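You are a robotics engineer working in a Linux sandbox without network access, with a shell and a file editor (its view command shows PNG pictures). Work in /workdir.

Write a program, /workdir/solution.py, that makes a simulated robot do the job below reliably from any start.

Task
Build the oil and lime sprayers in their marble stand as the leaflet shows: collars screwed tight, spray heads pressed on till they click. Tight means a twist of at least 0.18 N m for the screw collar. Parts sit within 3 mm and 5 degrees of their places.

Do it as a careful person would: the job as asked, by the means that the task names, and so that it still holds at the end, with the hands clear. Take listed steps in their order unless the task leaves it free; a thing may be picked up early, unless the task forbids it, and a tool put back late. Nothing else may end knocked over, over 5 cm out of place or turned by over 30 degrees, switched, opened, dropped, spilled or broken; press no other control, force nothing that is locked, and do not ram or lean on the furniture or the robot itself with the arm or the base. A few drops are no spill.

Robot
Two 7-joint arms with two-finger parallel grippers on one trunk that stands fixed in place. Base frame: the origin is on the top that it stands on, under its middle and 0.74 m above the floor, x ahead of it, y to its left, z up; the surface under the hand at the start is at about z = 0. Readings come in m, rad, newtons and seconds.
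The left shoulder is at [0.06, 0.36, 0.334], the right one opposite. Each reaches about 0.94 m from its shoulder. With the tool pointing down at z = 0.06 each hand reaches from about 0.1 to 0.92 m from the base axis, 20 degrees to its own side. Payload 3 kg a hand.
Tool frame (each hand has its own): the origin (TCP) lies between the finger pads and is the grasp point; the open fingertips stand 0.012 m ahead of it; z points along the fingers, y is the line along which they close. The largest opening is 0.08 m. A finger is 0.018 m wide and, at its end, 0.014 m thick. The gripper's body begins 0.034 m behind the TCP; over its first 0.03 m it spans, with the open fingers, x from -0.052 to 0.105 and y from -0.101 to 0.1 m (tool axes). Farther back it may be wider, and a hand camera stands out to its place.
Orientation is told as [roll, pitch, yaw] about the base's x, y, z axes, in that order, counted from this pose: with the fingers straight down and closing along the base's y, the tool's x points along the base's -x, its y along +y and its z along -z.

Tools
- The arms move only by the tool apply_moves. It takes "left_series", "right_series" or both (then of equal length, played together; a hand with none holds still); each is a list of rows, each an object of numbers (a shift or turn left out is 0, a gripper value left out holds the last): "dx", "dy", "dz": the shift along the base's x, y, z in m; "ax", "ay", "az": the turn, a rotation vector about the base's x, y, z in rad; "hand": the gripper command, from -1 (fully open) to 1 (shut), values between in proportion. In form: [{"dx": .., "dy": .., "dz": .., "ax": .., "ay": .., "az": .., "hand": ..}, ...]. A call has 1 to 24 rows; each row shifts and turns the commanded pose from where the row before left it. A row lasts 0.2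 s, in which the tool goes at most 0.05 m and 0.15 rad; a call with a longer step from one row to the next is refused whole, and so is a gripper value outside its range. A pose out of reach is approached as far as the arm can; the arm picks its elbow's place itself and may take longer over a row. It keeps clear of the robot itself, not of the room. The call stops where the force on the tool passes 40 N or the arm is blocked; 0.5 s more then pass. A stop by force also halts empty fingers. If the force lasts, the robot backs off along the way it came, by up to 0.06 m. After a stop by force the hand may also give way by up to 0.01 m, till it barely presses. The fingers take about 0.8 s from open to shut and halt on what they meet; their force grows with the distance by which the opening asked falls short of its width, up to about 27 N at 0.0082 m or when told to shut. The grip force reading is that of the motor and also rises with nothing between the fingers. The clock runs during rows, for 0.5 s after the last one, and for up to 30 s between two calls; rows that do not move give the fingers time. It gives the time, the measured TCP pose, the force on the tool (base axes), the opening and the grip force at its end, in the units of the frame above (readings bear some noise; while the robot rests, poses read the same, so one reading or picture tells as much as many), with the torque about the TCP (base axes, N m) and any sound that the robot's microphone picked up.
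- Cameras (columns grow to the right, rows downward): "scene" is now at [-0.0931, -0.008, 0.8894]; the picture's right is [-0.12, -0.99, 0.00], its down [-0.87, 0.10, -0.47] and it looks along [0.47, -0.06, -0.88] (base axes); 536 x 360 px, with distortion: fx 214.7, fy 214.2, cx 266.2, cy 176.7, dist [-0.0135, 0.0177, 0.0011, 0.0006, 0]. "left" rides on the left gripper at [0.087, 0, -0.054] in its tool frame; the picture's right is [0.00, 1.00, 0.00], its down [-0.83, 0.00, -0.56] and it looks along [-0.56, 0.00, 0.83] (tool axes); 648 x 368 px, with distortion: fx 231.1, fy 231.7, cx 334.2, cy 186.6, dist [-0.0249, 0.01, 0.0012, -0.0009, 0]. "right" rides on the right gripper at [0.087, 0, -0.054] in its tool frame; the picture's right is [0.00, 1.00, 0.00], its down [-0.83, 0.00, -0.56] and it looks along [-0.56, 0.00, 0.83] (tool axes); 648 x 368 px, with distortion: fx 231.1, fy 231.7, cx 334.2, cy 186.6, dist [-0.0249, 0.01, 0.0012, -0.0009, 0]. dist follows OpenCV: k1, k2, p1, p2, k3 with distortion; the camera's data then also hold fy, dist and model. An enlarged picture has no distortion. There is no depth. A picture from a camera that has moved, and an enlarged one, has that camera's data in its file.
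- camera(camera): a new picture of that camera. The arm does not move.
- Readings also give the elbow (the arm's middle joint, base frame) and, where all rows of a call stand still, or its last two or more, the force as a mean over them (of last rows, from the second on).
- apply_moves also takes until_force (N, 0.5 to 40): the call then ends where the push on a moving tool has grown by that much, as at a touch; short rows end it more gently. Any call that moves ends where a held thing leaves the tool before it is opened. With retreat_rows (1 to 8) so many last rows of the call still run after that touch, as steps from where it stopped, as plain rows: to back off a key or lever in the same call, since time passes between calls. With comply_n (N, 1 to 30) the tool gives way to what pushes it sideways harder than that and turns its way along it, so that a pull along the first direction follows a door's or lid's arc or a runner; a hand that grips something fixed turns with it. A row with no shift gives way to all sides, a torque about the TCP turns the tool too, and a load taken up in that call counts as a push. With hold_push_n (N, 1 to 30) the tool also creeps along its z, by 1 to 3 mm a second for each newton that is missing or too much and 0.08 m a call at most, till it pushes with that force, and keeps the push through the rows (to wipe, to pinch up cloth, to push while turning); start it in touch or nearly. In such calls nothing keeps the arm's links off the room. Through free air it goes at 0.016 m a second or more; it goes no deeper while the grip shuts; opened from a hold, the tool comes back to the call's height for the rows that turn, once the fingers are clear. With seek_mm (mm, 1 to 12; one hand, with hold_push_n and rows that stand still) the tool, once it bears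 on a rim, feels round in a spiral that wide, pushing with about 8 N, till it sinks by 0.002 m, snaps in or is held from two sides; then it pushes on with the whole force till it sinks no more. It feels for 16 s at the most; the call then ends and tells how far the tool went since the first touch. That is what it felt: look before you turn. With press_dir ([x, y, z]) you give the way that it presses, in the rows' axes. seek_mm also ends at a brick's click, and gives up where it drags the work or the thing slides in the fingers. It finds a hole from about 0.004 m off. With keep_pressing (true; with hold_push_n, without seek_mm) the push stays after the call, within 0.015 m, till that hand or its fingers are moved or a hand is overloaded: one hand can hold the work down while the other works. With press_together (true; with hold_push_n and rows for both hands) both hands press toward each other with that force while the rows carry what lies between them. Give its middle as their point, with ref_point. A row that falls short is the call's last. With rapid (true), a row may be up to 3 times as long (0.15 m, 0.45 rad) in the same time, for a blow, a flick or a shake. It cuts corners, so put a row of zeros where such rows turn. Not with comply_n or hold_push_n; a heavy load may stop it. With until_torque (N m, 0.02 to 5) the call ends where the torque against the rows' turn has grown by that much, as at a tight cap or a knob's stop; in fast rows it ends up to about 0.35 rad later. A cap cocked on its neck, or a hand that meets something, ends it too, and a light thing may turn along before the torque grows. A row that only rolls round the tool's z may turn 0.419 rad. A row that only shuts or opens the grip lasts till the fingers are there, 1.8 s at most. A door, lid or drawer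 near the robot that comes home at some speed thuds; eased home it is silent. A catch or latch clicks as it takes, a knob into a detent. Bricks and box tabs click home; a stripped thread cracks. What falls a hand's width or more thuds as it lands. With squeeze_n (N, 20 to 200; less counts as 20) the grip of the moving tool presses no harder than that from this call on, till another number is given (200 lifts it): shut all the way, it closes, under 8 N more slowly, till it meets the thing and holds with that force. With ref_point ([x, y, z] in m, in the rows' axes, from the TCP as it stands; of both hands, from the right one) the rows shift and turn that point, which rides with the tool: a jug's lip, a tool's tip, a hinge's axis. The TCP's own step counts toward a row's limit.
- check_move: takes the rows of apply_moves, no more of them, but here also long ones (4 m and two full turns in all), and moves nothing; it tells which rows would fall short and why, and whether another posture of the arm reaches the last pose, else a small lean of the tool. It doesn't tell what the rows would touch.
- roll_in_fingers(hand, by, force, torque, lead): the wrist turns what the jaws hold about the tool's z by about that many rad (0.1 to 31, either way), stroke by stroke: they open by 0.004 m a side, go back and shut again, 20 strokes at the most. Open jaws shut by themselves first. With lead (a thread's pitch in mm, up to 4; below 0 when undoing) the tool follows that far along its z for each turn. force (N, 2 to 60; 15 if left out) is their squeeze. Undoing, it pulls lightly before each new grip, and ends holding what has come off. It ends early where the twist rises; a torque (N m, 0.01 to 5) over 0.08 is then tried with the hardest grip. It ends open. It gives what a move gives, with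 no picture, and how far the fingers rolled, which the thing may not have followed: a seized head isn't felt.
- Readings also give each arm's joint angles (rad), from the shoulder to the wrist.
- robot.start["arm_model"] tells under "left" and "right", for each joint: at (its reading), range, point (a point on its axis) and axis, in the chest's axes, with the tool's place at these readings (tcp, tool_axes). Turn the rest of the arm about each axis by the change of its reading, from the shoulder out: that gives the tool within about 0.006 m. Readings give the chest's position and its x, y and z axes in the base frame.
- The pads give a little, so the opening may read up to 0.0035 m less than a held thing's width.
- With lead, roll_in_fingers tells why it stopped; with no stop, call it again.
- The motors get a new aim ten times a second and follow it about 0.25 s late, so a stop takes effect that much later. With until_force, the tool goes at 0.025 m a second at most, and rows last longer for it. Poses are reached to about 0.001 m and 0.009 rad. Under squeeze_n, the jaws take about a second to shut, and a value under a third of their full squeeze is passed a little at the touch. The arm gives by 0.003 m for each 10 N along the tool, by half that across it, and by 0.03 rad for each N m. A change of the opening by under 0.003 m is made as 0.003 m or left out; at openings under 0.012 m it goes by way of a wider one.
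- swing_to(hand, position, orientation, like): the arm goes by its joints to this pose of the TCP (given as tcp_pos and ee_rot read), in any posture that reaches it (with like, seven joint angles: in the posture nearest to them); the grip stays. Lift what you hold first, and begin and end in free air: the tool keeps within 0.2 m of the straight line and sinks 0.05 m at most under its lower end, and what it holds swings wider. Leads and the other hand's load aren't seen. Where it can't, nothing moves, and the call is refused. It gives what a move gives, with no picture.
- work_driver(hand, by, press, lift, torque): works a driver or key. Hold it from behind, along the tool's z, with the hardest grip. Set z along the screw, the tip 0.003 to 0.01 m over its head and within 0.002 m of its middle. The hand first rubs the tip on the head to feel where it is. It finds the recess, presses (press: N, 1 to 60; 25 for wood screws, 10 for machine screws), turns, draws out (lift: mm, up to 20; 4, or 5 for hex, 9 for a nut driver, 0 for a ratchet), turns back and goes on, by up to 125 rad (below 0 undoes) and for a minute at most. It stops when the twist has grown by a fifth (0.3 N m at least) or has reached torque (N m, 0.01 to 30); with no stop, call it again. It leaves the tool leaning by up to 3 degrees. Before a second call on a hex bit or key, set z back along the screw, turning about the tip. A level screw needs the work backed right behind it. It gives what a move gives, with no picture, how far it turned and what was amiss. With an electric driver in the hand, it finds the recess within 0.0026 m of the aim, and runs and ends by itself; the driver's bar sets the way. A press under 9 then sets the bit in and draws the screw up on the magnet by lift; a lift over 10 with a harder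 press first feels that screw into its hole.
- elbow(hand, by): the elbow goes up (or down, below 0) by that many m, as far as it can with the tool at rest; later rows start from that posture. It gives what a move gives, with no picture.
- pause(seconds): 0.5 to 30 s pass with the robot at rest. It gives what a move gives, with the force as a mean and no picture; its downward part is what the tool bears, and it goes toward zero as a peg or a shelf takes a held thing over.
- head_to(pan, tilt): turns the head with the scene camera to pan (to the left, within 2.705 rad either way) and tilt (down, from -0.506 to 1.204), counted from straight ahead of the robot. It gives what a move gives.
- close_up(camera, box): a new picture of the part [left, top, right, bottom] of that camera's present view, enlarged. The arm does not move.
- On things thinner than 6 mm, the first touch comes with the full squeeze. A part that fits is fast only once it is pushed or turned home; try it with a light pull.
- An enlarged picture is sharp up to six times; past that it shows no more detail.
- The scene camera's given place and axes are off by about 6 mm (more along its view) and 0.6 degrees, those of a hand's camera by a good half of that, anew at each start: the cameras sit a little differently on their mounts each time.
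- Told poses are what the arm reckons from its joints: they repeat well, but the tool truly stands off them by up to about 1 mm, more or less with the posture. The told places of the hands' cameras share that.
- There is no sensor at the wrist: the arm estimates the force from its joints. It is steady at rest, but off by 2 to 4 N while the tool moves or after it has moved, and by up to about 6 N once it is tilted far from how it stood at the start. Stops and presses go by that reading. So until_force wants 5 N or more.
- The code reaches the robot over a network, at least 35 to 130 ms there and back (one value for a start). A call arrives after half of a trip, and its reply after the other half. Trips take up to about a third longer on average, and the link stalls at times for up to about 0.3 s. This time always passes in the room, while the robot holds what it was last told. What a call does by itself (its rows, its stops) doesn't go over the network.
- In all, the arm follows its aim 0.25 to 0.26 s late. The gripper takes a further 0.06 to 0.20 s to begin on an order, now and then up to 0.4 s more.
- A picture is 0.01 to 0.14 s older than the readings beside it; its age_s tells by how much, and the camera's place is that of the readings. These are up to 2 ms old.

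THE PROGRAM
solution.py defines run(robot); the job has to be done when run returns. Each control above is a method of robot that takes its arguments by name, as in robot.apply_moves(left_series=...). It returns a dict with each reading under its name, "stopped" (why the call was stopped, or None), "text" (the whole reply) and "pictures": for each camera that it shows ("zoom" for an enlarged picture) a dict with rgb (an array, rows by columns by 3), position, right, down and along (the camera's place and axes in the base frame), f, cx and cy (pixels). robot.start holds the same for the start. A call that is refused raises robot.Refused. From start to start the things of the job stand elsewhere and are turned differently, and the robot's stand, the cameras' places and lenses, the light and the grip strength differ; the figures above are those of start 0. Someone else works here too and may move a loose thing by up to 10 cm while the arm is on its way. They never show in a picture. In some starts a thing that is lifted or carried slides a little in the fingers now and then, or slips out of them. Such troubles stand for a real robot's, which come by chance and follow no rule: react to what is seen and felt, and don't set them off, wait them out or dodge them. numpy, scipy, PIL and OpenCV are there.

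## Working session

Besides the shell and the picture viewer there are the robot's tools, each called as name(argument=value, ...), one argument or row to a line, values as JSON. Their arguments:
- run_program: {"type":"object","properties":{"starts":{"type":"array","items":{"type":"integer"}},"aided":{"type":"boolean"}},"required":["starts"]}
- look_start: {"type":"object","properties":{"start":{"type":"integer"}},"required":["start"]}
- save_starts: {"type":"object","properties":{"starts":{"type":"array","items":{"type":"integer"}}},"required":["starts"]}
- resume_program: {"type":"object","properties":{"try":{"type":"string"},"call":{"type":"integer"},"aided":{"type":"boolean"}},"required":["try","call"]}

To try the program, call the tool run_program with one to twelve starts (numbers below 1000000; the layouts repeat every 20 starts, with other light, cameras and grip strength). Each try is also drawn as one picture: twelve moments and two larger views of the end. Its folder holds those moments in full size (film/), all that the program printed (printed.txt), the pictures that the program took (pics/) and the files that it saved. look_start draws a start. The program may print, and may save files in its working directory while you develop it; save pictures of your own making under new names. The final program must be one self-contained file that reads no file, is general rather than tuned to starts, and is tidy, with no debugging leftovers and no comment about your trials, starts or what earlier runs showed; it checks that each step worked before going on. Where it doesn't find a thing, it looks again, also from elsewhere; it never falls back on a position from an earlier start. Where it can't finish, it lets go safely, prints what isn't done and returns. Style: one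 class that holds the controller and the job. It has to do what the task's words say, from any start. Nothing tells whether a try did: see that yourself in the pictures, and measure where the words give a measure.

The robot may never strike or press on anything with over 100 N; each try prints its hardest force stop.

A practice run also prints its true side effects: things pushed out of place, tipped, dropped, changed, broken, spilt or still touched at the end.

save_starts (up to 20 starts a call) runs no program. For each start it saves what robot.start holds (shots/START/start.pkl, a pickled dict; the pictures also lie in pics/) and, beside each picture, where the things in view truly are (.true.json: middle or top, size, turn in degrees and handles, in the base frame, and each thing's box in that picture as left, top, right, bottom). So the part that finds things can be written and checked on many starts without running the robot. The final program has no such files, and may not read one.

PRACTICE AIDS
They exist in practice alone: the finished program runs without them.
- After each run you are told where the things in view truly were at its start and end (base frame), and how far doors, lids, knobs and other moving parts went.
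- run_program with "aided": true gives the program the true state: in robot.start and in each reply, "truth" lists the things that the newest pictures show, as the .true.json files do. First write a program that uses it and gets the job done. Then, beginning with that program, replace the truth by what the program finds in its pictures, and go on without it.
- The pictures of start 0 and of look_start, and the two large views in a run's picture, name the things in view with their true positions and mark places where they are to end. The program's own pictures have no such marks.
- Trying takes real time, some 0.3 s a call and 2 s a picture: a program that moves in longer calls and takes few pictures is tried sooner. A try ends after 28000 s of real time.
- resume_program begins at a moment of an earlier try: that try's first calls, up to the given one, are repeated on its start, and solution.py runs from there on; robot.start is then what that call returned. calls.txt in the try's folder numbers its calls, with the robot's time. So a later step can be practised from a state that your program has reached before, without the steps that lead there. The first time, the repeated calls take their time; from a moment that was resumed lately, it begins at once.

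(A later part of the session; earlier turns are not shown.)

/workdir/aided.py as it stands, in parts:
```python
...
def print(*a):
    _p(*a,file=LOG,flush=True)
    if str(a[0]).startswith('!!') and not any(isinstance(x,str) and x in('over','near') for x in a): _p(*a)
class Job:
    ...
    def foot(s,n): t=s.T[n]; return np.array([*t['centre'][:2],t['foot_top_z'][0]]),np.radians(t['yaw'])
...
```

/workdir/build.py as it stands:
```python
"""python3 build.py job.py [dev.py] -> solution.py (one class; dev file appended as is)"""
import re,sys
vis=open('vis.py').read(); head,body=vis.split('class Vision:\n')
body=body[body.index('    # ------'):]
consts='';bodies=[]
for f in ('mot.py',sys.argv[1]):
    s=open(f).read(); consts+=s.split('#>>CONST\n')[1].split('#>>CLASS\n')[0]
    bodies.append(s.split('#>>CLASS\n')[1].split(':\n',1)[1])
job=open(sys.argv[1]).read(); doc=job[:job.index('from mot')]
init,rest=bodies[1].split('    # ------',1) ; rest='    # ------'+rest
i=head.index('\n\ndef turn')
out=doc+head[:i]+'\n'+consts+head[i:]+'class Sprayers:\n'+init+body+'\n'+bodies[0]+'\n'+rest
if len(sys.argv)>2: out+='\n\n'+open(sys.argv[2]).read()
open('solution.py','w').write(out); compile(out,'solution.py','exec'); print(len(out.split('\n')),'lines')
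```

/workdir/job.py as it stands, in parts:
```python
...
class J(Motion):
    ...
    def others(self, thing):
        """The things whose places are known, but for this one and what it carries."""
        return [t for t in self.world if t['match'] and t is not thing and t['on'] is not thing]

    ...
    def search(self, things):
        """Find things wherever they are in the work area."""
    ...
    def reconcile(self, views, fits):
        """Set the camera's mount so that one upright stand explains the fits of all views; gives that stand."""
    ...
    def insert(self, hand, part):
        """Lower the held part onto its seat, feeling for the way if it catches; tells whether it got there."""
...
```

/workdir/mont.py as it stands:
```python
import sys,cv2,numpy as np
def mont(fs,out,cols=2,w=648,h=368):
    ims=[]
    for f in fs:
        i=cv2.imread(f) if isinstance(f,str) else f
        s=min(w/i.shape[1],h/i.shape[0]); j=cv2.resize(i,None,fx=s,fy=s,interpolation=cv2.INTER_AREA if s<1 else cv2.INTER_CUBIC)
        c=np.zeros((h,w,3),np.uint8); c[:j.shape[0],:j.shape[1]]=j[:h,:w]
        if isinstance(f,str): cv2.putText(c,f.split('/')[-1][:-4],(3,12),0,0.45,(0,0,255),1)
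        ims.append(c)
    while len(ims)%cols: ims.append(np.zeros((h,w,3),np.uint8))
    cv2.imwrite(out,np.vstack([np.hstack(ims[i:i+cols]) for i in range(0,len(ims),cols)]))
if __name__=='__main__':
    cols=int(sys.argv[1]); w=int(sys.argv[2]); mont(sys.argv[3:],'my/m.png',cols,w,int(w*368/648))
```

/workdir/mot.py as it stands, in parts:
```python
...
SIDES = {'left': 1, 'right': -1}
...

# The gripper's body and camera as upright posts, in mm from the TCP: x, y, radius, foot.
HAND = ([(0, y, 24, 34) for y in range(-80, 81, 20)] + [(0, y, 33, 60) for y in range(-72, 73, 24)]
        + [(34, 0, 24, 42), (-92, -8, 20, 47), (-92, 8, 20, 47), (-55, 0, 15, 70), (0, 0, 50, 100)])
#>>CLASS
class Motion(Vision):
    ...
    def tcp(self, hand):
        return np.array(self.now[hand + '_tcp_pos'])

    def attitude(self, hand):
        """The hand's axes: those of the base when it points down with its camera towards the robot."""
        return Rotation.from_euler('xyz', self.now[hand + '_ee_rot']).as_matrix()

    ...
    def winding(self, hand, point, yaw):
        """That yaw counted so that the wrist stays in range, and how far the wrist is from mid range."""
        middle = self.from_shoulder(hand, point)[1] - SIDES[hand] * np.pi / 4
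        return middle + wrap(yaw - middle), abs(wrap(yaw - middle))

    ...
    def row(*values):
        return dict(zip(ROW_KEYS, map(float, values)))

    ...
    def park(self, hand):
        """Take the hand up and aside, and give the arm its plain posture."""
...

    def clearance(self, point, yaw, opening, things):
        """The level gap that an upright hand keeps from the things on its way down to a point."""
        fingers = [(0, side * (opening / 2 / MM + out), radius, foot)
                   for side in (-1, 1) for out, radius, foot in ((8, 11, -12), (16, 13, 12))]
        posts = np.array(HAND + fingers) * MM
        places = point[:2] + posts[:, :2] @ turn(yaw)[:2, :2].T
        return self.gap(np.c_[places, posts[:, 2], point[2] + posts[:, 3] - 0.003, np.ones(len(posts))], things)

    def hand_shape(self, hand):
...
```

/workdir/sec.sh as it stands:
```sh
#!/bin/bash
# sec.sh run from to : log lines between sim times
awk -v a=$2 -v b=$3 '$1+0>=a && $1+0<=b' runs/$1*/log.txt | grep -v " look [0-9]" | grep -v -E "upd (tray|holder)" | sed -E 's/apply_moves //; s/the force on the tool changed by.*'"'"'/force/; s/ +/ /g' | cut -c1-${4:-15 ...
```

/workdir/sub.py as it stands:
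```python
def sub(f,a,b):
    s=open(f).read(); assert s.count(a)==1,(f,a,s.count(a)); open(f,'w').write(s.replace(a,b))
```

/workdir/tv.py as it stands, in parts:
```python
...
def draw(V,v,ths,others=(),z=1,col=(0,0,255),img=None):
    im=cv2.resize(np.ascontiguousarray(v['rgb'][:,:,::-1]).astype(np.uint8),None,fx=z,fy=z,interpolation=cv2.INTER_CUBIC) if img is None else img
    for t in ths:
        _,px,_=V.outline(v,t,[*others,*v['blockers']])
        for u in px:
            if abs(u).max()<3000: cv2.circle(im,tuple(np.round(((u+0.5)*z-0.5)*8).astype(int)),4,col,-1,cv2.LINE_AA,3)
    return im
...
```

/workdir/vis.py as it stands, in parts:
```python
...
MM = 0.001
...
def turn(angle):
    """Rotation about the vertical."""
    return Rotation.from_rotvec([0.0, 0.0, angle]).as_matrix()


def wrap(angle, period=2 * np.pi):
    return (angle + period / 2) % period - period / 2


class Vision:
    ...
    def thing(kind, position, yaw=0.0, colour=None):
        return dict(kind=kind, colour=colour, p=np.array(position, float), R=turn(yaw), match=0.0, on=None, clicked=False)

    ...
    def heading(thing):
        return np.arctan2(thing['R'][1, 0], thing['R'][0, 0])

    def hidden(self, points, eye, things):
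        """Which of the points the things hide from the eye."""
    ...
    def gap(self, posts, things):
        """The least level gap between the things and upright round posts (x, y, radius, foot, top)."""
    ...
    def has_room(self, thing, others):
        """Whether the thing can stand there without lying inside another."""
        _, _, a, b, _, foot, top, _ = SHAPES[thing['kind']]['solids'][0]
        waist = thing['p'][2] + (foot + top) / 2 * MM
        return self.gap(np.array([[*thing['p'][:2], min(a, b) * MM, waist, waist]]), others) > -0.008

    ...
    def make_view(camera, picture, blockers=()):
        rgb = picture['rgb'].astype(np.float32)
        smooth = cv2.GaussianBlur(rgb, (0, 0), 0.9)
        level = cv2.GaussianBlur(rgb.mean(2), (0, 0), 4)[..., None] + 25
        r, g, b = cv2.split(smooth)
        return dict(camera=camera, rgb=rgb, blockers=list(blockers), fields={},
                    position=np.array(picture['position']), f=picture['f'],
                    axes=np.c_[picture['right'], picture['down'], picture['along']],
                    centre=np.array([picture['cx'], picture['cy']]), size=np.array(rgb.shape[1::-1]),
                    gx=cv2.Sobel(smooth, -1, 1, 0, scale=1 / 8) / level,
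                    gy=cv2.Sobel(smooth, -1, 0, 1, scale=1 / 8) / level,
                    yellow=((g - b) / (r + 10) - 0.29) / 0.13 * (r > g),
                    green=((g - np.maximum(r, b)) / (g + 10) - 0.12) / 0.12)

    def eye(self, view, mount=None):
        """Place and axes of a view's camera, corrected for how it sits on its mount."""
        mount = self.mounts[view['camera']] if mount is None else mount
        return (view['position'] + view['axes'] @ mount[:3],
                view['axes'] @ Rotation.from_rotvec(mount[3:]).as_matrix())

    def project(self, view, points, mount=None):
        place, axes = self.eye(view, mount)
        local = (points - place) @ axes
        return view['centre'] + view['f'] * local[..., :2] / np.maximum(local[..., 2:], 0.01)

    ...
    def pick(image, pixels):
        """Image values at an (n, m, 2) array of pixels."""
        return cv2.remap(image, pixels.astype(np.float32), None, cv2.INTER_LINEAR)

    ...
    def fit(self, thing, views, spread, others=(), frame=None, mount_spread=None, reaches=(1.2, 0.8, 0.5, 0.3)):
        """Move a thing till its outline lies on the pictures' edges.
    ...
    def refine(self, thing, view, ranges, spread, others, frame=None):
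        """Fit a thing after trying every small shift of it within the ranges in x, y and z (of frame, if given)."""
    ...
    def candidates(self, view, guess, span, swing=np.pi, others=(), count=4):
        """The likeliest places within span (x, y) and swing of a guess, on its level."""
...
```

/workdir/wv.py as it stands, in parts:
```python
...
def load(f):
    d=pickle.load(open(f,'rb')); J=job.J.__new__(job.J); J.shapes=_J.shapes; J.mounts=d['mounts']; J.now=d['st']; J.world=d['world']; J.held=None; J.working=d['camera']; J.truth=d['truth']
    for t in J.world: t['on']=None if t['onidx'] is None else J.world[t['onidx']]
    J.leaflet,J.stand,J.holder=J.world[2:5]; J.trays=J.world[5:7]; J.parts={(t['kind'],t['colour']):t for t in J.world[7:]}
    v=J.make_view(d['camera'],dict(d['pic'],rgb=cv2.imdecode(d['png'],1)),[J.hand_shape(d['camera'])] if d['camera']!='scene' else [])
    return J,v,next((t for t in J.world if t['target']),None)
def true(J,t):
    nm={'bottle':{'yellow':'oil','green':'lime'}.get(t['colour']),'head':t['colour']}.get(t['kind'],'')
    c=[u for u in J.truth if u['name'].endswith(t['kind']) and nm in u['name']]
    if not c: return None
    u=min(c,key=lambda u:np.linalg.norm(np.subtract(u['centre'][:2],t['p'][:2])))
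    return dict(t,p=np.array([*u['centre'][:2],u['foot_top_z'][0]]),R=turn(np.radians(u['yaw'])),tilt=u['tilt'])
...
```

View /workdir/my/m.png

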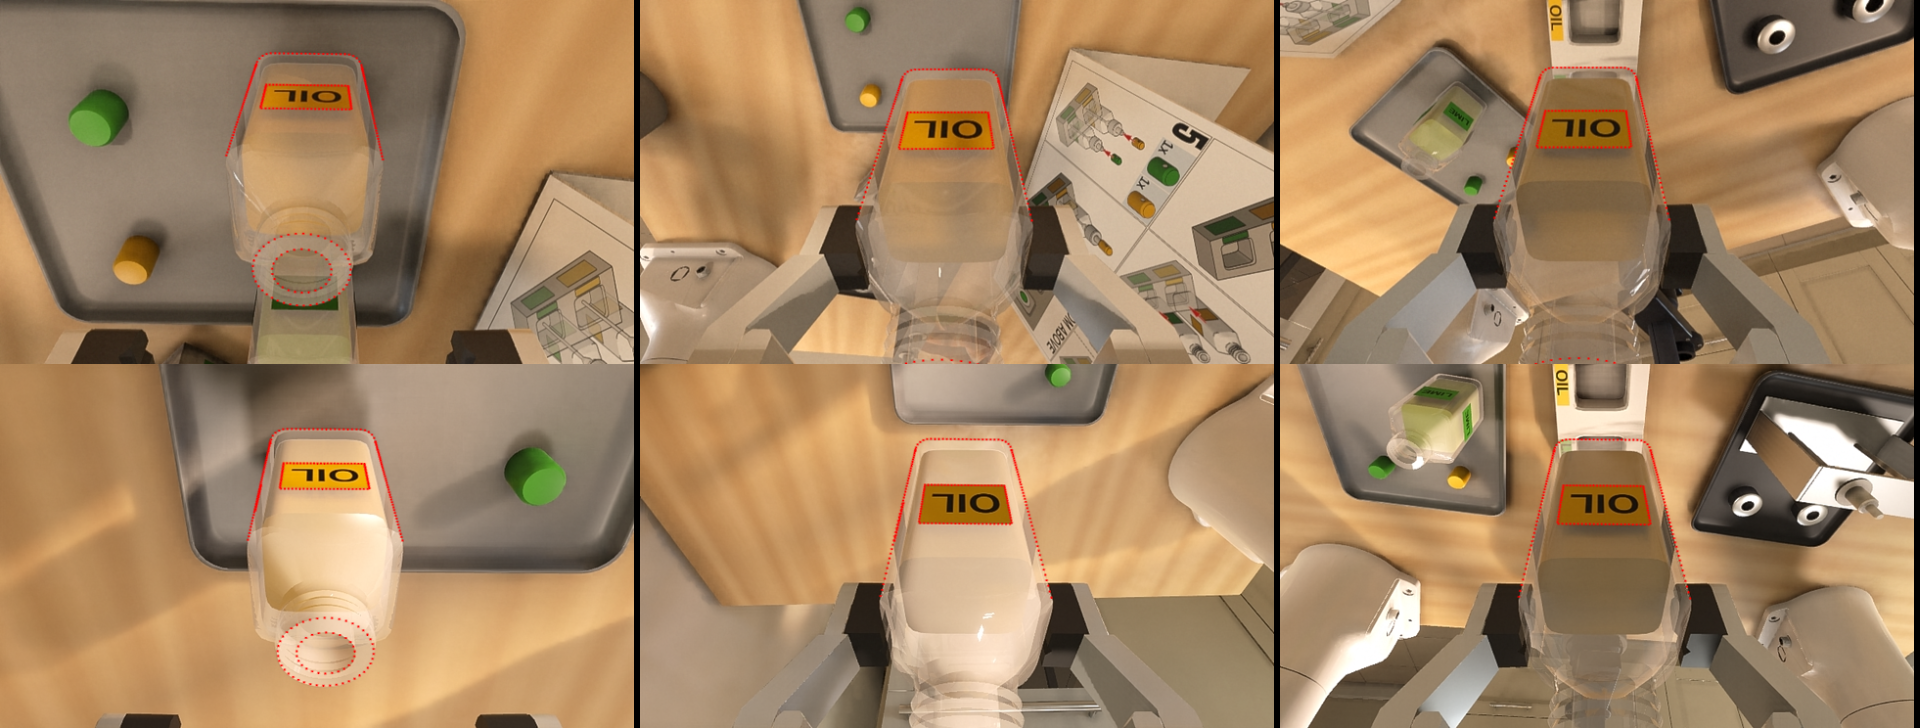

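```bash
cd /workdir && cat > t16.py <<'EOF'
from wv import *
ims=[]
for f in [glob.glob('runs/027_start56/w%03d*'%n)[0] for n in (17,18,19)]:
    J,v,t=load(f); tr=true(J,t); tr['R']=t['R']; h=v['camera']; A=J.attitude(h)
    b=J.fit(tr,[v],[.001,.001,.001,0,0,.02],J.others(t),reaches=(.5,.3))
    print(f,J.now[h+'_ee_rot'],'true held',(tr['p']-J.tcp(h))@A*1e3,'prior',(t['p']-J.tcp(h))@A*1e3,'fit',(b['p']-J.tcp(h))@A*1e3,'%.2f'%b['match'],np.degrees(Rotation.from_matrix(A.T@t['R']).as_euler('xyz')))
    print('  cam',(v['position']-J.tcp(h))@A*1e3, np.degrees(Rotation.from_matrix(A.T@v['axes']).as_euler('xyz')),v['f'],v['centre'])
    c=J.refine(t,v,[(-0.006, 0.006), (-0.001, 0.001), (-0.01, 0.004)],[0.002, 0.001, 0.004, 0, 0, 0.02],J.others(t),A); print('  refine',(c['p']-J.tcp(h))@A*1e3,'%.2f'%c['match'])
    ims.append(draw(J,v,[t],J.others(t),z=1))
mont(ims,'my/m.png',3,640,364)
EOF
python3 t16.py
```

```text
runs/027_start56/w017_check_gripC_bottle.pkl [-0.004, 0.003, -1.402] true held [ -0.    0.  -75.2] prior [  0.2  -0.3 -75.1] fit [  0.1   0.5 -75.6] 0.80 [-0.1  0.3 90. ]
  cam [-87.1   0.5  52.4] [145.9  -0.   89.9] 317.5 [324.6 118.1]
  refine [  0.1   0.5 -75.7] 0.80
runs/027_start56/w018_carry_bottle.pkl [-0.002, 0.002, 2.627] true held [  0.6  -0.2 -75.9] prior [  0.1   0.5 -75.7] fit [  0.8  -1.1 -75.6] 0.78 [-0.1  0.3 90.2]
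  cam [-86.7  -0.7  52.2] [145.7   0.1  89.9] 543.6 [323.7 285.6]
  refine [  4.5  -0.6 -79.9] 0.61
runs/027_start56/w019_check_gripC_bottle.pkl [-0.002, 0.002, 2.627] true held [  0.6  -0.2 -75.9] prior [  0.1   0.5 -75.7] fit [  0.7  -1.2 -75.8] 0.68 [-0.1  0.3 90.2]
  cam [-86.8  -0.9  52.2] [145.7   0.1  89.9] 318.1 [322.5 116.7]
  refine [  7.1  -0.  -83.1] 0.51
```

View /workdir/my/m.png

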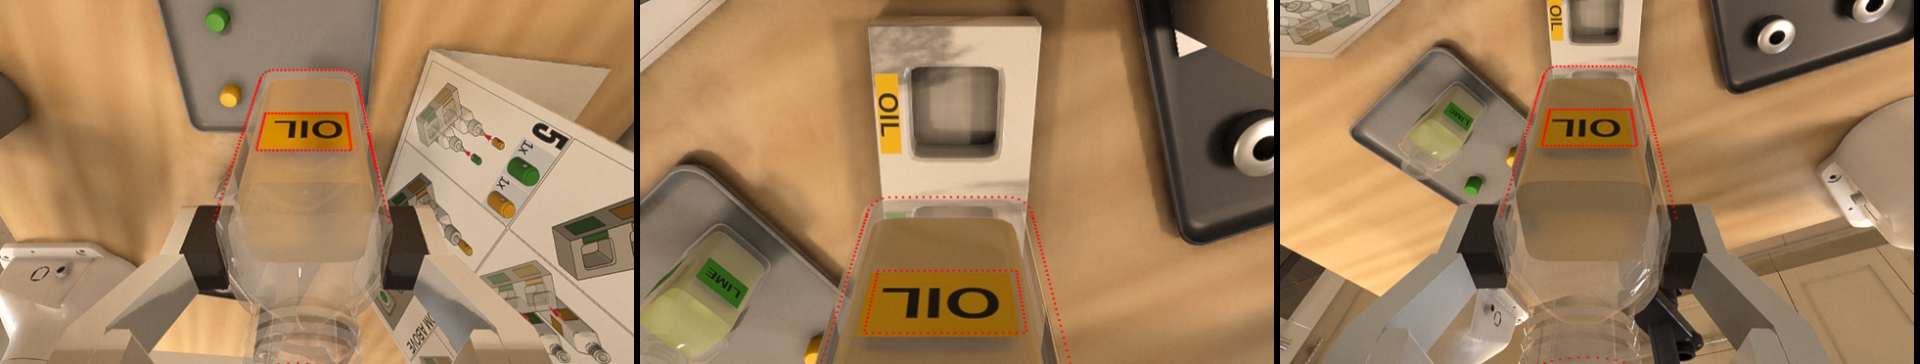

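```bash
cd /workdir && cat > t17.py <<'EOF'
import pickle,glob,numpy as np
from scipy.spatial.transform import Rotation as Ro
np.set_printoptions(precision=2,suppress=True,linewidth=200)
for d in sorted(glob.glob('runs/027_start5[2346]')):
  for h in('left','right'):
    A=[];B=[];Y=[]
    for f in sorted(glob.glob(d+'/w*.pkl')):
        x=pickle.load(open(f,'rb'))
        if x['camera']!=h: continue
        R=Ro.from_euler('xyz',x['st'][h+'_ee_rot']).as_matrix(); p=x['pic']; Y.append(x['st'][h+'_ee_rot'][2])
        A.append((np.array(p['position'])-x['st'][h+'_tcp_pos'])@R*1e3); B.append(np.degrees(Ro.from_matrix(R.T@np.c_[p['right'],p['down'],p['along']]).as_euler('xyz')))
    A=np.array(A);B=np.array(B);Y=np.array(Y)
    M=np.c_[np.ones(len(Y)),np.cos(Y),np.sin(Y)]; c,*_=np.linalg.lstsq(M,A,rcond=None)
    print(d[-7:],h,len(A),A.mean(0),A.std(0),'resid',(A-M@c).std(0),'ang',B.std(0))
print(A[:12]); print(x['pic'])
EOF
python3 t17.py
```

```text
start52 left 47 [-86.36   0.08  52.59] [0.48 0.4  0.19] resid [0.15 0.19 0.18] ang [0.04 0.05 0.04]
start52 right 34 [-86.76   0.15  53.02] [0.25 0.37 0.18] resid [0.13 0.17 0.18] ang [0.05 0.05 0.04]
start53 left 28 [-86.56  -0.14  52.38] [0.62 0.38 0.22] resid [0.15 0.16 0.22] ang [0.06 0.1  0.05]
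start53 right 46 [-86.85   0.    52.91] [0.36 0.32 0.15] resid [0.16 0.15 0.15] ang [0.07 0.07 0.05]
start54 left 35 [-86.67  -0.02  52.66] [0.55 0.27 0.16] resid [0.19 0.17 0.16] ang [0.05 0.05 0.03]
start54 right 42 [-86.73   0.12  53.06] [0.28 0.28 0.19] resid [0.15 0.17 0.18] ang [0.05 0.05 0.03]
start56 left 16 [-86.68  -0.15  52.44] [0.34 0.56 0.17] resid [0.1  0.13 0.14] ang [0.07 0.07 0.04]
start56 right 6 [-86.45   0.08  52.98] [0.28 0.2  0.16] resid [0.08 0.09 0.14] ang [0.05 0.05 0.02]
[[-86.2    0.29  53.1 ]
 [-86.3   -0.01  52.7 ]
 [-86.1    0.09  53.1 ]
 [-86.87   0.37  53.15]
 [-86.5   -0.19  52.93]
 [-86.75  -0.08  52.9 ]]
{'position': array([ 0.46, -0.16,  0.3 ]), 'right': array([-0.5 , -0.87,  0.  ]), 'down': array([-0.72,  0.41,  0.56]), 'along': array([-0.49,  0.28, -0.83]), 'f': 350.3, 'cx': 322.6, 'cy': 91.6, 'age_s': 0.054}
```

```bash
cd /workdir && cat > t18.py <<'EOF'
from wv import *
for f in sorted(glob.glob('runs/02[37]*/w002_search*')):
    J,v,t=load(f); out=f[9:16]
    for u in J.world[2:]: u['match']=u['match'] if u['kind']=='leaflet' else 0
    for col in('yellow',):
        b=J.parts['bottle',col]; tr=true(J,b); g=J.thing('bottle',[.31,0,.004],0,col)
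        for c in J.candidates(v,g,np.array((.2,.44)),np.pi,J.others(b),4):
            c=J.fit(c,[v],[.004,.004,0,0,0,.05]); sp=J.shapes['bottle']['spots']; P=np.array([p for p,_ in sp])@c['R'].T+c['p']
            P=P[~J.hidden(P,J.eye(v)[0],[c])]; y=J.pick(v['yellow'],J.project(v,P)[None])[0]*.13+.29
            out+=' |%s m%.2f y%.2f'%('T' if np.linalg.norm(c['p']-tr['p'])<.02 else 'N' if c['p'][1]<-.3 else 'f',c['match'],np.sort(y)[-2:].mean())
    print(out)
EOF
python3 t18.py
cat > t19.py <<'EOF'
from wv import *
fs=sorted(glob.glob('runs/027_start55/w*calibrate_left*'))[:5]
L=[load(f) for f in fs]; J=L[0][0]; views=[l[1] for l in L]; J.mounts['left'][:]=0; others=J.others(J.stand); fits=[]
for v in views:
    r=[J.fit(t,[v],[0.004, 0.004, 0.004, 0.02, 0.02, 0.05],others) for t in J.candidates(v,J.stand,(.022,.022),.06,others,1)]
    print([(t['p']*1e3,t['match']) for t in r]); fits+=r
if len(fits)==5:
    st=J.fit(J.reconcile(views,fits),views,[.003,.003,0,0,0,.03],others,mount_spread=[.002]*3+[.006]*3); print(st['p']*1e3,J.mounts['left']*1e3,[J.fit(st,[v],np.zeros(6),others)['match'] for v in views])
    mont([draw(J,v,[st],others) for v in views],'my/m.png',3,640,364)
EOF
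python3 t19.py
```

```text
start42 |T m0.51 y0.49 |f m0.27 y0.39 |f m0.31 y0.18 |f m0.26 y0.27
start43 |T m0.46 y0.48 |N m0.36 y0.40 |N m0.30 y0.32 |f m0.23 y0.38
start45 |T m0.48 y0.47 |N m0.26 y0.39 |N m0.17 y0.38 |N m0.24 y0.35
start46 |T m0.40 y0.43 |f m0.36 y0.42 |N m0.22 y0.38 |f m0.15 y0.49
start47 |T m0.49 y0.47 |N m0.50 y0.36 |f m0.22 y0.49 |f m0.21 y0.23
start48 |T m0.52 y0.44 |f m0.39 y0.59 |N m0.28 y0.37 |N m0.22 y0.35
start49 |T m0.47 y0.45 |N m0.28 y0.35 |f m0.24 y0.25 |f m0.27 y0.15
start50 |T m0.45 y0.45 |N m0.40 y0.38 |N m0.21 y0.36 |f m0.15 y0.16
start51 |T m0.49 y0.50 |T m0.48 y0.50 |N m0.39 y0.40 |N m0.22 y0.38
start52 |T m0.59 y0.45 |f m0.34 y0.25 |f m0.33 y0.31 |f m0.26 y0.35
start53 |T m0.42 y0.45 |N m0.17 y0.38 |N m0.17 y0.37 |N m0.15 y0.38
start54 |T m0.65 y0.47 |N m0.20 y0.39 |N m0.36 y0.39 |N m0.16 y0.38
start55 |T m0.46 y0.46 |N m0.39 y0.39 |N m0.26 y0.36 |N m0.26 y0.36
start56 |T m0.46 y0.44 |N m0.46 y0.38 |f m0.25 y0.35 |N m0.35 y0.35
[(array([354.9,  28.6,  -0.9]), np.float64(0.7742295615069328))]
[(array([354.7,  28.8,  -0.4]), np.float64(0.7969130228184003))]
[(array([354.6,  28.9,  -0.5]), np.float64(0.7738045934745867))]
[(array([359.7,  28.4,  -1.3]), np.float64(0.8490289991404023))]
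[(array([356.3,  35.1,  -1.8]), np.float64(0.7703207474621833))]
[357.8  31.3   0. ] [1.3 3.2 1.  0.6 3.2 4. ] [np.float64(0.7643444911792873), np.float64(0.7707095007806086), np.float64(0.7270546924240036), np.float64(0.8276184179025832), np.float64(0.5458011657260043)]
```

```bash
cd /workdir && sed -i "s|out+=' .%s m%.2f y%.2f'%(\(.*\),np.sort(y)\[-2:\].mean())|R=J.pick(cv2.GaussianBlur(v['rgb'],(0,0),.9),J.project(v,P)[None])[0][np.argsort(y)[-2:]].mean(0); out+=' \|%s m%.2f y%.2f h%.2f'%(\1,np.sort(y)[-2:].mean(),(R[1]-R[2])/(R[0]-R[2]))|" t18.py && sed -i 's/J.others(b),4)/J.others(b),3)/' t18.py && python3 t18.py
```

```text
start42 |T m0.51 y0.49 h0.68 |f m0.27 y0.39 h0.66 |f m0.31 y0.18 h0.60
start43 |T m0.46 y0.48 h0.69 |N m0.36 y0.40 h0.50 |N m0.30 y0.32 h0.42
start45 |T m0.48 y0.47 h0.62 |N m0.26 y0.39 h0.48 |N m0.17 y0.38 h0.48
start46 |T m0.40 y0.43 h0.65 |f m0.36 y0.42 h0.62 |N m0.22 y0.38 h0.49
start47 |T m0.49 y0.47 h0.64 |N m0.50 y0.36 h0.47 |f m0.22 y0.49 h0.71
start48 |T m0.52 y0.44 h0.62 |f m0.39 y0.59 h0.76 |N m0.28 y0.37 h0.48
start49 |T m0.47 y0.45 h0.61 |N m0.28 y0.35 h0.44 |f m0.24 y0.25 h0.64
start50 |T m0.45 y0.45 h0.64 |N m0.40 y0.38 h0.46 |N m0.21 y0.36 h0.46
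start51 |T m0.49 y0.50 h0.70 |T m0.48 y0.50 h0.70 |N m0.39 y0.40 h0.51
start52 |T m0.59 y0.45 h0.61 |f m0.34 y0.25 h0.64 |f m0.33 y0.31 h0.64
start53 |T m0.42 y0.45 h0.63 |N m0.17 y0.38 h0.46 |N m0.17 y0.37 h0.45
start54 |T m0.65 y0.47 h0.71 |N m0.20 y0.39 h0.48 |N m0.36 y0.39 h0.48
start55 |T m0.46 y0.46 h0.62 |N m0.39 y0.39 h0.48 |N m0.26 y0.36 h0.46
start56 |T m0.46 y0.44 h0.62 |N m0.46 y0.38 h0.47 |f m0.25 y0.35 h0.70
```

```bash
cd /workdir && python3 - <<'EOF'
from sub import sub
sub('vis.py',"yellow=((g - b) / (r + 10) - 0.29) / 0.13 * (r > g),","yellow=np.minimum(((g - b) / (r + 10) - 0.29) / 0.13, ((g - b) / np.maximum(r - b, 1) - 0.5) / 0.08) * (r > g),")
sub('mot.py',"""# The gripper's body and camera as upright posts, in mm from the TCP: x, y, radius, foot.
HAND = ([(0, y, 24, 34) for y in range(-80, 81, 20)] + [(0, y, 33, 60) for y in range(-72, 73, 24)]
        + [(34, 0, 24, 42), (-92, -8, 20, 47), (-92, 8, 20, 47), (-55, 0, 15, 70), (0, 0, 50, 100)])
""","""# The gripper's body, camera and wrist as round posts, in mm from the TCP: x, y, radius, foot, top.
HAND = ([(0, y, 24, 34, 60) for y in range(-80, 81, 20)] + [(0, y, 33, 60, 100) for y in range(-72, 73, 24)]
        + [(30, 0, 24, 42, 100), (-90, -8, 18, 47, 90), (-90, 8, 18, 47, 90), (-55, 0, 15, 70, 100),
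           (0, 0, 50, 100, 125), (0, 0, 85, 125, 200)])
""")
sub('mot.py',"""    def clearance(self, point, yaw, opening, things):
        \"\"\"The level gap that an upright hand keeps from the things on its way down to a point.\"\"\"
        fingers = [(0, side * (opening / 2 / MM + out), radius, foot)
                   for side in (-1, 1) for out, radius, foot in ((8, 11, -12), (16, 13, 12))]
        posts = np.array(HAND + fingers) * MM
        places = point[:2] + posts[:, :2] @ turn(yaw)[:2, :2].T
        return self.gap(np.c_[places, posts[:, 2], point[2] + posts[:, 3] - 0.003, np.ones(len(posts))], things)
""","""    def clearance(self, point, axes, opening, things):
        \"\"\"The level gap that a hand with these axes keeps from the things on its way down to a point.\"\"\"
        fingers = [(x, side * (opening / 2 / MM + out), *post) for side in (-1, 1)
                   for x, out, *post in ((-3, 7.5, 7.5, -12, 12), (3, 7.5, 7.5, -12, 12), (0, 16, 13, 12, 34))]
        discs = np.array([(x, y, z, radius) for x, y, radius, foot, top in HAND + fingers
                          for z in range(foot, top + 1, 12)]) * MM
        places = point + discs[:, :3] @ axes.T
        lowest = places[:, 2] - discs[:, 3] * np.linalg.norm(axes[2, :2]) - 0.001
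        if lowest.min() < 0.004:
            return -1.0
        return self.gap(np.c_[places[:, :2], discs[:, 3], lowest, np.ones(len(discs))], things)
""")
EOF
cat > t20.py <<'EOF'
from wv import *
import json,pickle
J=job.J(types.SimpleNamespace(start={}))
print(os.listdir('shots')[:3], os.listdir('shots/19'), os.listdir('shots/19/pics'))
T=json.load(open(glob.glob('shots/19/pics/*scene*.true.json')[0])); T=T if isinstance(T,list) else T.get('things',T)
for u in T: print({k:u[k] for k in u if k in('name','centre','yaw','middle','turn')})
EOF
python3 t20.py
```

```text
['3', '8', '5'] ['start.pkl', 'pics'] ['000_scene.png', '000_left.json', '000_left.png', '000_scene.json', '000_scene.true.json', '000_right.true.json', '000_right.png', '000_left.true.json', '000_right.json']
{'name': 'marble stand', 'centre': [0.249, -0.09, 0.015], 'yaw': 158.0}
{'name': 'oil sprayer bottle', 'centre': [0.317, 0.167, 0.056], 'yaw': -90.0}
{'name': 'spray pump', 'centre': [0.302, -0.252, 0.074], 'yaw': -84.0}
{'name': 'lime juice bottle', 'centre': [0.317, 0.077, 0.056], 'yaw': -90.0}
{'name': 'spray pump', 'centre': [0.31, -0.324, 0.074], 'yaw': -84.0}
{'name': 'screw collar', 'centre': [0.212, -0.258, 0.012], 'yaw': -84.0}
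{'name': 'yellow spray head', 'centre': [0.229, 0.082, 0.013], 'yaw': -90.0}
{'name': 'screw collar', 'centre': [0.221, -0.338, 0.012], 'yaw': -84.0}
{'name': 'green spray head', 'centre': [0.229, 0.162, 0.013], 'yaw': -90.0}
{'name': 'sprayer leaflet', 'centre': [0.525, -0.096, 0.133], 'yaw': -90.0}
{'name': 'orange napkin', 'centre': [0.414, -0.525, 0.019]}
{'name': 'pump holder', 'centre': [0.306, -0.288, 0.056], 'yaw': -84.0}
{'name': 'black tray', 'centre': [0.261, -0.293, 0.007], 'yaw': -84.0}
```

```bash
cd /workdir && cat > exp1.py <<'EOF'
class X(Sprayers): pass
def run(robot):
    s=X(robot)
    for h in SIDES: s.park(h)
    W=[s.thing('holder',[.306,-.288,.004],np.radians(-84)),s.thing('tray',[.261,-.293,0],np.radians(-84)),s.thing('arm base',[.06,-.36,0])]
    c=np.array([.221,-.338,.004]); h='left'
    for roll in(0,-10,10):
      for pitch in range(-30,31,10):
        out=''
        for yaw in range(0,360,10):
            y=s.winding(h,c,np.radians(yaw))[0]
            A=Rotation.from_rotvec([0,0,y])*Rotation.from_rotvec(np.radians([roll,pitch,0]))
            p=c+[0,0,.0145+0.009*abs(np.sin(np.radians(pitch)))+0.034*abs(np.sin(np.radians(roll)))]
            g=s.clearance(p,A.as_matrix(),.041,W)
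            if g<-0.004: continue
            above=np.r_[p[:2],.22]
            rows=[s.row(*(above-s.tcp(h)),0,0,y-s.yaw(h)),s.row(0,0,0,*(A*Rotation.from_rotvec([0,0,-y])).as_rotvec()),s.row(*(p-above))]
            t=robot.check_move(left_series=rows)['text']
            m=re.search(r'short by ([0-9.]+)',t)
            out+=' %d:%.0f%s'%(yaw,g*1e3,'OK' if 'fall short' not in t else '(%s)'%(m and m.group(1)[2:]))
        print(roll,pitch,out,file=open('log.txt','a'))
import re
EOF
python3 build.py job.py exp1.py
```

```text
1040 lines
```

run_program(
  starts=[19],
  aided=true,
)

```text
start 19: the program ran to its end; ended at 7 s after 20 calls; force stops 0; side effects: none; picture: runs/028_start19/film.png
truly, at the start (base frame, m): marble stand middle [0.249, -0.09, 0.015], turned 158.0 degrees; oil sprayer bottle middle [0.317, 0.167, 0.056], turned -90.0 degrees; spray pump middle [0.302, -0.252, 0.074], turned -84.0 degrees; lime juice bottle middle [0.317, 0.077, 0.056], turned -90.0 degrees; spray pump middle [0.31, -0.324, 0.074], turned -84.0 degrees; screw collar middle [0.212, -0.258, 0.012], turned -84.0 degrees; yellow spray head middle [0.229, 0.082, 0.013], turned -90.0 degrees; screw collar middle [0.221, -0.338, 0.012], turned -84.0 degrees; green spray head middle [0.229, 0.162, 0.013], turned -90.0 degrees; sprayer leaflet middle [0.525, -0.096, 0.133], turned -90.0 degrees; orange napkin middle [0.414, -0.525, 0.019], its own corners [[0.477, -0.49, 0.018], [0.509, -0.611, 0.021], [0.394, -0.645, 0.001], [0.337, -0.42, 0.001]], 38% lying open; pump holder middle [0.306, -0.288, 0.056], turned -84.0 degrees; black tray middle [0.261, -0.293, 0.007], turned -84.0 degrees
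truly, at the end (base frame, m): marble stand middle [0.249, -0.09, 0.015], turned 158.0 degrees; oil sprayer bottle middle [0.317, 0.167, 0.056], turned -90.0 degrees; spray pump middle [0.302, -0.252, 0.074], turned -84.0 degrees; lime juice bottle middle [0.317, 0.077, 0.056], turned -90.0 degrees; spray pump middle [0.31, -0.324, 0.074], turned -84.0 degrees; screw collar middle [0.212, -0.258, 0.012], turned -84.0 degrees; yellow spray head middle [0.229, 0.082, 0.013], turned -90.0 degrees; screw collar middle [0.221, -0.338, 0.012], turned -84.0 degrees; green spray head middle [0.229, 0.162, 0.013], turned -90.0 degrees
```

```bash
cd /workdir && cat runs/028*/log.txt
```

```text
0 -30 
0 -20 
0 -10 
0 0  40:-1(041) 50:-1(055) 150:-4(01) 330:-1(012)
0 10  40:-3(041) 340:-3(012)
0 20 
0 30 
-10 -30 
-10 -20 
-10 -10  150:-4(01) 330:1(012)
-10 0  340:0(012)
-10 10  40:-4(041) 350:-3(012)
-10 20 
-10 30 
10 -30 
10 -20 
10 -10  40:-2(041) 50:4(055)
10 0  40:6(041) 50:-1(055)
10 10  30:1(024) 330:-4(012)
10 20  350:-3(012)
10 30 
```

```bash
cd /workdir && cat > t21.py <<'EOF'
from wv import *
J=job.J(types.SimpleNamespace(start={}))
W=[J.thing('holder',[.045,0,.004],np.radians(-90)),J.thing('tray',[0,0,0],np.radians(-90))]
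print(J.shapes['tray']['walls']*1e3)
for x in np.arange(-.002,-.075,-.008):
    out='%4.0f '%(x*1e3)
    for y in np.arange(-.072,.001,.008):
        c=np.array([x,y,.004]); res='.'
        if not J.has_room(J.thing('collar',c),W[1:]) : out+=' #'; continue
        for nm,pitches,up in(('U',[0],0),('s',[0],.0075),('L',[-12,12,-22,22],.002),('l',[-12,12,-22,22],.01)):
            g=max(J.clearance(c+[0,0,.0145+up],(Rotation.from_rotvec([0,0,a])*Rotation.from_rotvec([0,np.radians(p),0])).as_matrix(),.041,W) for a in np.radians(np.arange(0,360,10)) for p in pitches)
            if g>0: res=nm;break
        out+=' '+res
    print(out)
EOF
python3 t21.py; grep -h "upd collar" runs/027_start50/log.txt | tail -1; python3 - <<'EOF'
import sys; sys.path.insert(0,'/workdir')
from wv import *
for f in sorted(glob.glob('runs/02[37]*/w*_graspC_collar.pkl')):
    J,v,t=load(f); tr=min(J.trays,key=lambda u:np.linalg.norm(u['p']-t['p'])); T=[u for u in J.truth if u['name']=='black tray']
    if T: print(f[9:16],(tr['p']-[*T[0]['centre'][:2],0])*1e3,'%.1f m%.2f'%(wrap(np.degrees(J.heading(tr))-T[0]['yaw'],180),tr['match']),end='; ')
EOF
```

```text
[[ 86.   0.   4. 100.   4.   0.  13.]
 [  0.  96.  90.   4.   4.   0.  13.]
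 [-86.   0.   4. 100.   4.   0.  13.]
 [  0. -96.  90.   4.   4.   0.  13.]]
  -2  . . . . . . . . . .
 -10  L l l l L L L L L L
 -18  L l l L L L L L L L
 -26  U l L U U U U U U U
 -34  U L L U U U U U U U
 -42  U L L U U U U U U U
 -50  U L L U U U U U U U
 -58  U L L U U U U U U U
 -66  U l l U U U U U U U
 -74  U l l L U U U U U U
 389.8   upd collar/g at [ 276.8 -238.9    4. ] 0deg m0.75 ERR [-0.2  0.1 -0. ] 
start42 [-0.8 -0.4  0. ] 0.2 m0.83; start42 [-0.7 -0.8  0. ] 0.3 m0.90; start43 [ 0.6 -0.9  0. ] 0.0 m0.85; start43 [-0.  -0.8  0. ] -0.2 m0.79; start45 [1.2 0.8 0. ] 0.3 m0.77; start46 [ 1.4 -1.6  0. ] -0.0 m0.61; start46 [ 1.9 -1.8 -0. ] 0.0 m0.59; start48 [-27.9   0.4  -0. ] -0.6 m0.49; start48 [-27.9  -0.2  -0. ] -0.4 m0.58; start49 [-16.4   0.7   0. ] -0.3 m0.52; start49 [-16.4   0.2   0. ] -0.1 m0.60; start50 [-27.2   1.2   0. ] -0.5 m0.66; start50 [-28.5   2.1   0. ] -0.8 m0.57; start51 [0.5 0.5 0. ] 0.0 m0.83; start51 [0.5 0.7 0. ] -0.2 m0.81; start52 [-0.1 -0.9  0. ] -0.4 m0.66; start52 [-0.1 -0.1 -0. ] -0.2 m0.78; start53 [ 0.9 -0.   0. ] -0.1 m0.77; start53 [ 0.6 -0.3  0. ] 0.0 m0.71; start54 [0.3 0.4 0. ] -0.9 m0.66; start54 [ 0.8 -0.5  0. ] -0.7 m0.61; 
```

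```bash
cd /workdir && cat > t22.py <<'EOF'
from wv import *
ims=[]
for s in(48,49,50,47):
    J,v,t=load(glob.glob('runs/027_start%d/w002*'%s)[0]); K=load(glob.glob('runs/027_start%d/w003*'%s)[0])[0]
    T=[u for u in J.truth if u['name']=='black tray'][0]; off=K.stand['p']-true(J,K.stand)['p']
    tr=J.thing('tray',np.r_[T['centre'][:2],0]+off,np.radians(T['yaw'])); oth=[K.holder,K.stand,K.leaflet]
    est=min(K.trays,key=lambda u:np.linalg.norm(u['p']-tr['p']))
    b=J.fit(tr,[v],[.004,.004,0,0,0,.05],oth); print(s,'%.2f %.2f'%(b['match'],est['match']),(b['p']-tr['p'])*1e3,(est['p']-tr['p'])*1e3)
    im=draw(J,v,[b],oth,z=3,col=(0,255,0)); draw(J,v,[est],oth,z=3,img=im); c=(J.project(v,tr['p'])*3).astype(int); c=np.clip(c,260,np.array(im.shape[1::-1])-260); ims.append(im[c[1]-260:c[1]+260,c[0]-260:c[0]+260])
mont(ims,'my/m.png',4,480,480)
EOF
python3 t22.py
```

```text
Traceback (most recent call last):
  File "/workdir/t22.py", line 5, in <module>
    T=[u for u in J.truth if u['name']=='black tray'][0]; off=K.stand['p']-true(J,K.stand)['p']
      ~~~~~~~~~~~~~~~~~~~~~~~~~~~~~~~~~~~~~~~~~~~~~~~^^^
IndexError: list index out of range
```

View /workdir/my/m.png

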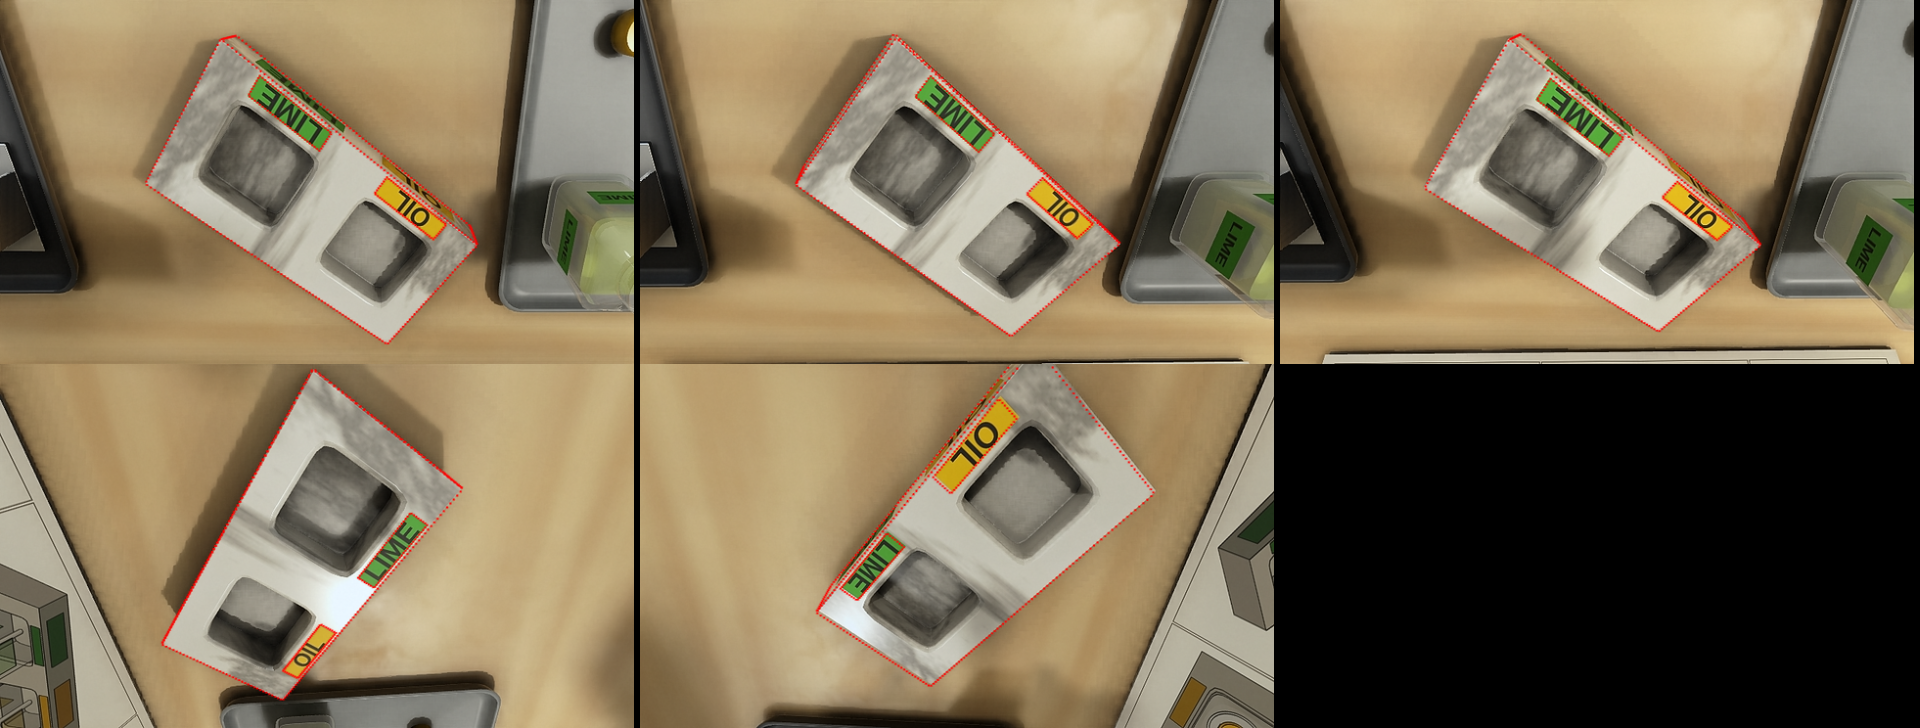

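```bash
cd /workdir && cat >> wv.py <<'EOF'
def first_truth(d,name):
    for f in sorted(glob.glob(d+'/w*.pkl')):
        for u in pickle.load(open(f,'rb'))['truth']:
            if u['name']==name: return u
EOF
sed -i "s|T=\[u for u in J.truth if u\['name'\]=='black tray'\]\[0\]|T=first_truth('runs/027_start%d'%s,'black tray') or dict(centre=[.327,-.252],yaw=-89)|" t22.py && python3 t22.py
```

```text
48 0.82 0.67 [-0.6  1.1  0. ] [-19.6   1.9  -0. ]
49 0.92 0.68 [-0.9 -1.   0. ] [-19.2  -0.8  -0. ]
50 0.94 0.69 [ 0.9 -2.2  0. ] [-17.5  -1.2   0. ]
47 0.83 0.50 [ 0.8 -0.8  0. ] [-6.3  2.8 -0. ]
```

```bash
cd /workdir && ./sec.sh 027_start50 80 104 150 | cut -c1-150; ./sec.sh 027_start52 500 530 130; grep -h "held thing" runs/*/log.txt runs/*/printed.txt | cut -c1-200
```

```text
 86.1 grasp held [ -0.6 -0.4 -75.5] w 43.7
 87.7 msg ['stopped in row 6 (right hand): the held thing left the tool; the commanded '] F [ 0.6 -0.9 -0.1]
 87.7 SHORT right [363.7 261.1 246. ] [363.9 261.2 156.2] () 1.50
 87.7 !! check_grip False bottle/y at [364.4 260.6 80.7] -4deg m0.78 ERR [ 0.4 -0.4 76.7] 1.0 held [ -0.6 -0.4 -75.5] w 0.0
 87.7 !! carry False 
 87.7 plan right 1.50 0.00
 90.0 upd bottle/y at [362.8 265.1 4. ] 3deg m0.66 ERR [0.8 0.1 0. ] 0.4
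 90.0 NOT LOCATED bottle/g at [357.9 171.6 4. ] -6deg m0.52 ERR [1.9 0.6 0. ] -1.0 (0.11, 3.141592653589793)
 90.0 upd head/y at [270.2 182.6 4. ] 0deg m0.86 ERR [ 1.2 -0.4 -0. ] 95.0
 90.0 upd head/g at [276.4 262.5 4. ] 0deg m0.81 ERR [ 0.4 -0.5 -0. ] 95.0
 90.0 look_round True 
 90.0 plan right 1.63 0.00
 92.9 upd bottle/y at [362.8 265.2 4. ] 3deg m0.76 ERR [0.8 0.2 0. ] 0.1
 101.6 grasp held [ -0.5 -0.2 -75.8] w 43.7
 505.4 upd head/y at [ 380.4 -431.3 4. ] 0deg m0.72 ERR [ 103.4 -516.3 0. ] 90.0
 505.4 search None 
 505.4 !! look_round False 
 505.4 plan right 2.36 2.36
 510.7 NOT LOCATED head/y at [ 380.4 -431.3 4. ] 0deg m0.72 ERR [ 103.4 -516.3 0. ] 90.0 (0.015,)
 510.7 NOT LOCATED head/y at [ 380.4 -431.3 4. ] 0deg m0.72 ERR [ 103.4 -516.3 0. ] 90.0 (0.11, 3.141592653589793)
 516.8 upd head/y at [ 380.4 -431.3 4. ] 0deg m0.71 ERR [ 103.4 -516.3 0. ] 90.0
 516.8 search None 
 516.8 !! look_round False 
 516.8 plan right 2.36 2.36
 522.1 NOT LOCATED head/y at [ 380.4 -431.3 4. ] 0deg m0.71 ERR [ 103.4 -516.3 0. ] 90.0 (0.015,)
 522.1 NOT LOCATED head/y at [ 380.4 -431.3 4. ] 0deg m0.71 ERR [ 103.4 -516.3 0. ] 90.0 (0.11, 3.141592653589793)
 528.5 upd head/y at [ 380.3 -431.3 4. ] 0deg m0.72 ERR [ 103.3 -516.3 0. ] 90.0
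 528.5 search None 
 528.5 !! look_round False 
 528.5 plan right 2.36 2.36
  80.5  msg apply_moves ['stopped in row 5 (right hand): the held thing left the tool; the commanded pose is now the measured one'] F [-0.2 -0.4  0. ]
  87.7  msg apply_moves ['stopped in row 6 (right hand): the held thing left the tool; the commanded '] F [ 0.6 -0.9 -0.1]
```

```bash
cd /workdir && cat > t23.py <<'EOF'
from wv import *
res={}
for f in sorted(glob.glob('runs/02[37]*/w*check_grip*')):
    J,v,t=load(f); h=v['camera']; A=J.attitude(h); tr=true(J,t)
    if tr is None or '56/w02' in f: continue
    spread=[0.002,0.0015,0.004,0,0,0.02*(t['kind']=='bottle')]
    b=J.refine(t,v,[(-.006,.006),(-.0025,.0025),(-.01,.004)],spread,J.others(t),A)
    e=(b['p']-tr['p'])@A*1e3; res.setdefault(t['kind'],[]).append([*e,b['match']*10])
    if abs(e[[0,2]]).max()>1.7 or b['match']<.5: print(f[9:21],t['kind'],'err',e,'prior err',(t['p']-tr['p'])@A*1e3,'m%.2f'%b['match'],'tilt',tr['tilt'],'held',(tr['p']-J.tcp(h))@A*1e3)
for k,r in res.items(): print(k,len(r),np.mean(r,0),np.std(r,0))
EOF
python3 t23.py
```

```text
start43/w038 pump err [-0.5 -1.   0.6] prior err [-0.4 -1.1  0.6] m0.50 tilt 0 held [  -0.2   -0.2 -110.3]
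start46/w038 pump err [ 1.2 -0.3 -0.6] prior err [ 0.7 -0.2 -0. ] m0.48 tilt 0 held [  -0.1    0.9 -109.2]
start48/w031 pump err [-1.3  0.4  0.7] prior err [-1.1  0.5  0.9] m0.49 tilt 1 held [   0.7   -1.  -109.6]
start50/w031 pump err [-1.   0.6  1.8] prior err [-0.2  1.8  0.8] m0.67 tilt 0 held [   0.1   -0.6 -110.9]
start50/w045 collar err [-0.4  1.6  2.3] prior err [1.4 0.2 0.2] m0.78 tilt 0 held [ -1.4  -0.4 -14.7]
start51/w017 bottle err [ 1.8 -0.  -1. ] prior err [ 2.  -0.6 -1.5] m0.66 tilt 1 held [ -0.6   0.4 -75.6]
start53/w029 pump err [0.2 0.6 1.7] prior err [0.9 0.2 0.3] m0.55 tilt 1 held [  -0.7   -0.1 -110.8]
start53/w038 pump err [-0.5 -0.5  0.8] prior err [-0.9 -0.1  1.2] m0.47 tilt 0 held [   0.6   -0.1 -110.6]
start53/w053 collar err [-2.  -0.7  0.8] prior err [-1.6 -1.1  0. ] m0.72 tilt 0 held [  1.1   0.  -14. ]
bottle 46 [ 0.2 -0.1 -0.2  6.8] [0.7 0.7 0.7 0.7]
pump 44 [-0.2  0.1  0.8  5.8] [0.6 0.7 0.5 0.6]
collar 40 [-0.4 -0.1  0.5  8. ] [0.6 0.7 0.5 0.4]
head 34 [ 0.3 -0.2  0.2  8.9] [0.5 0.9 0.4 0.6]
```

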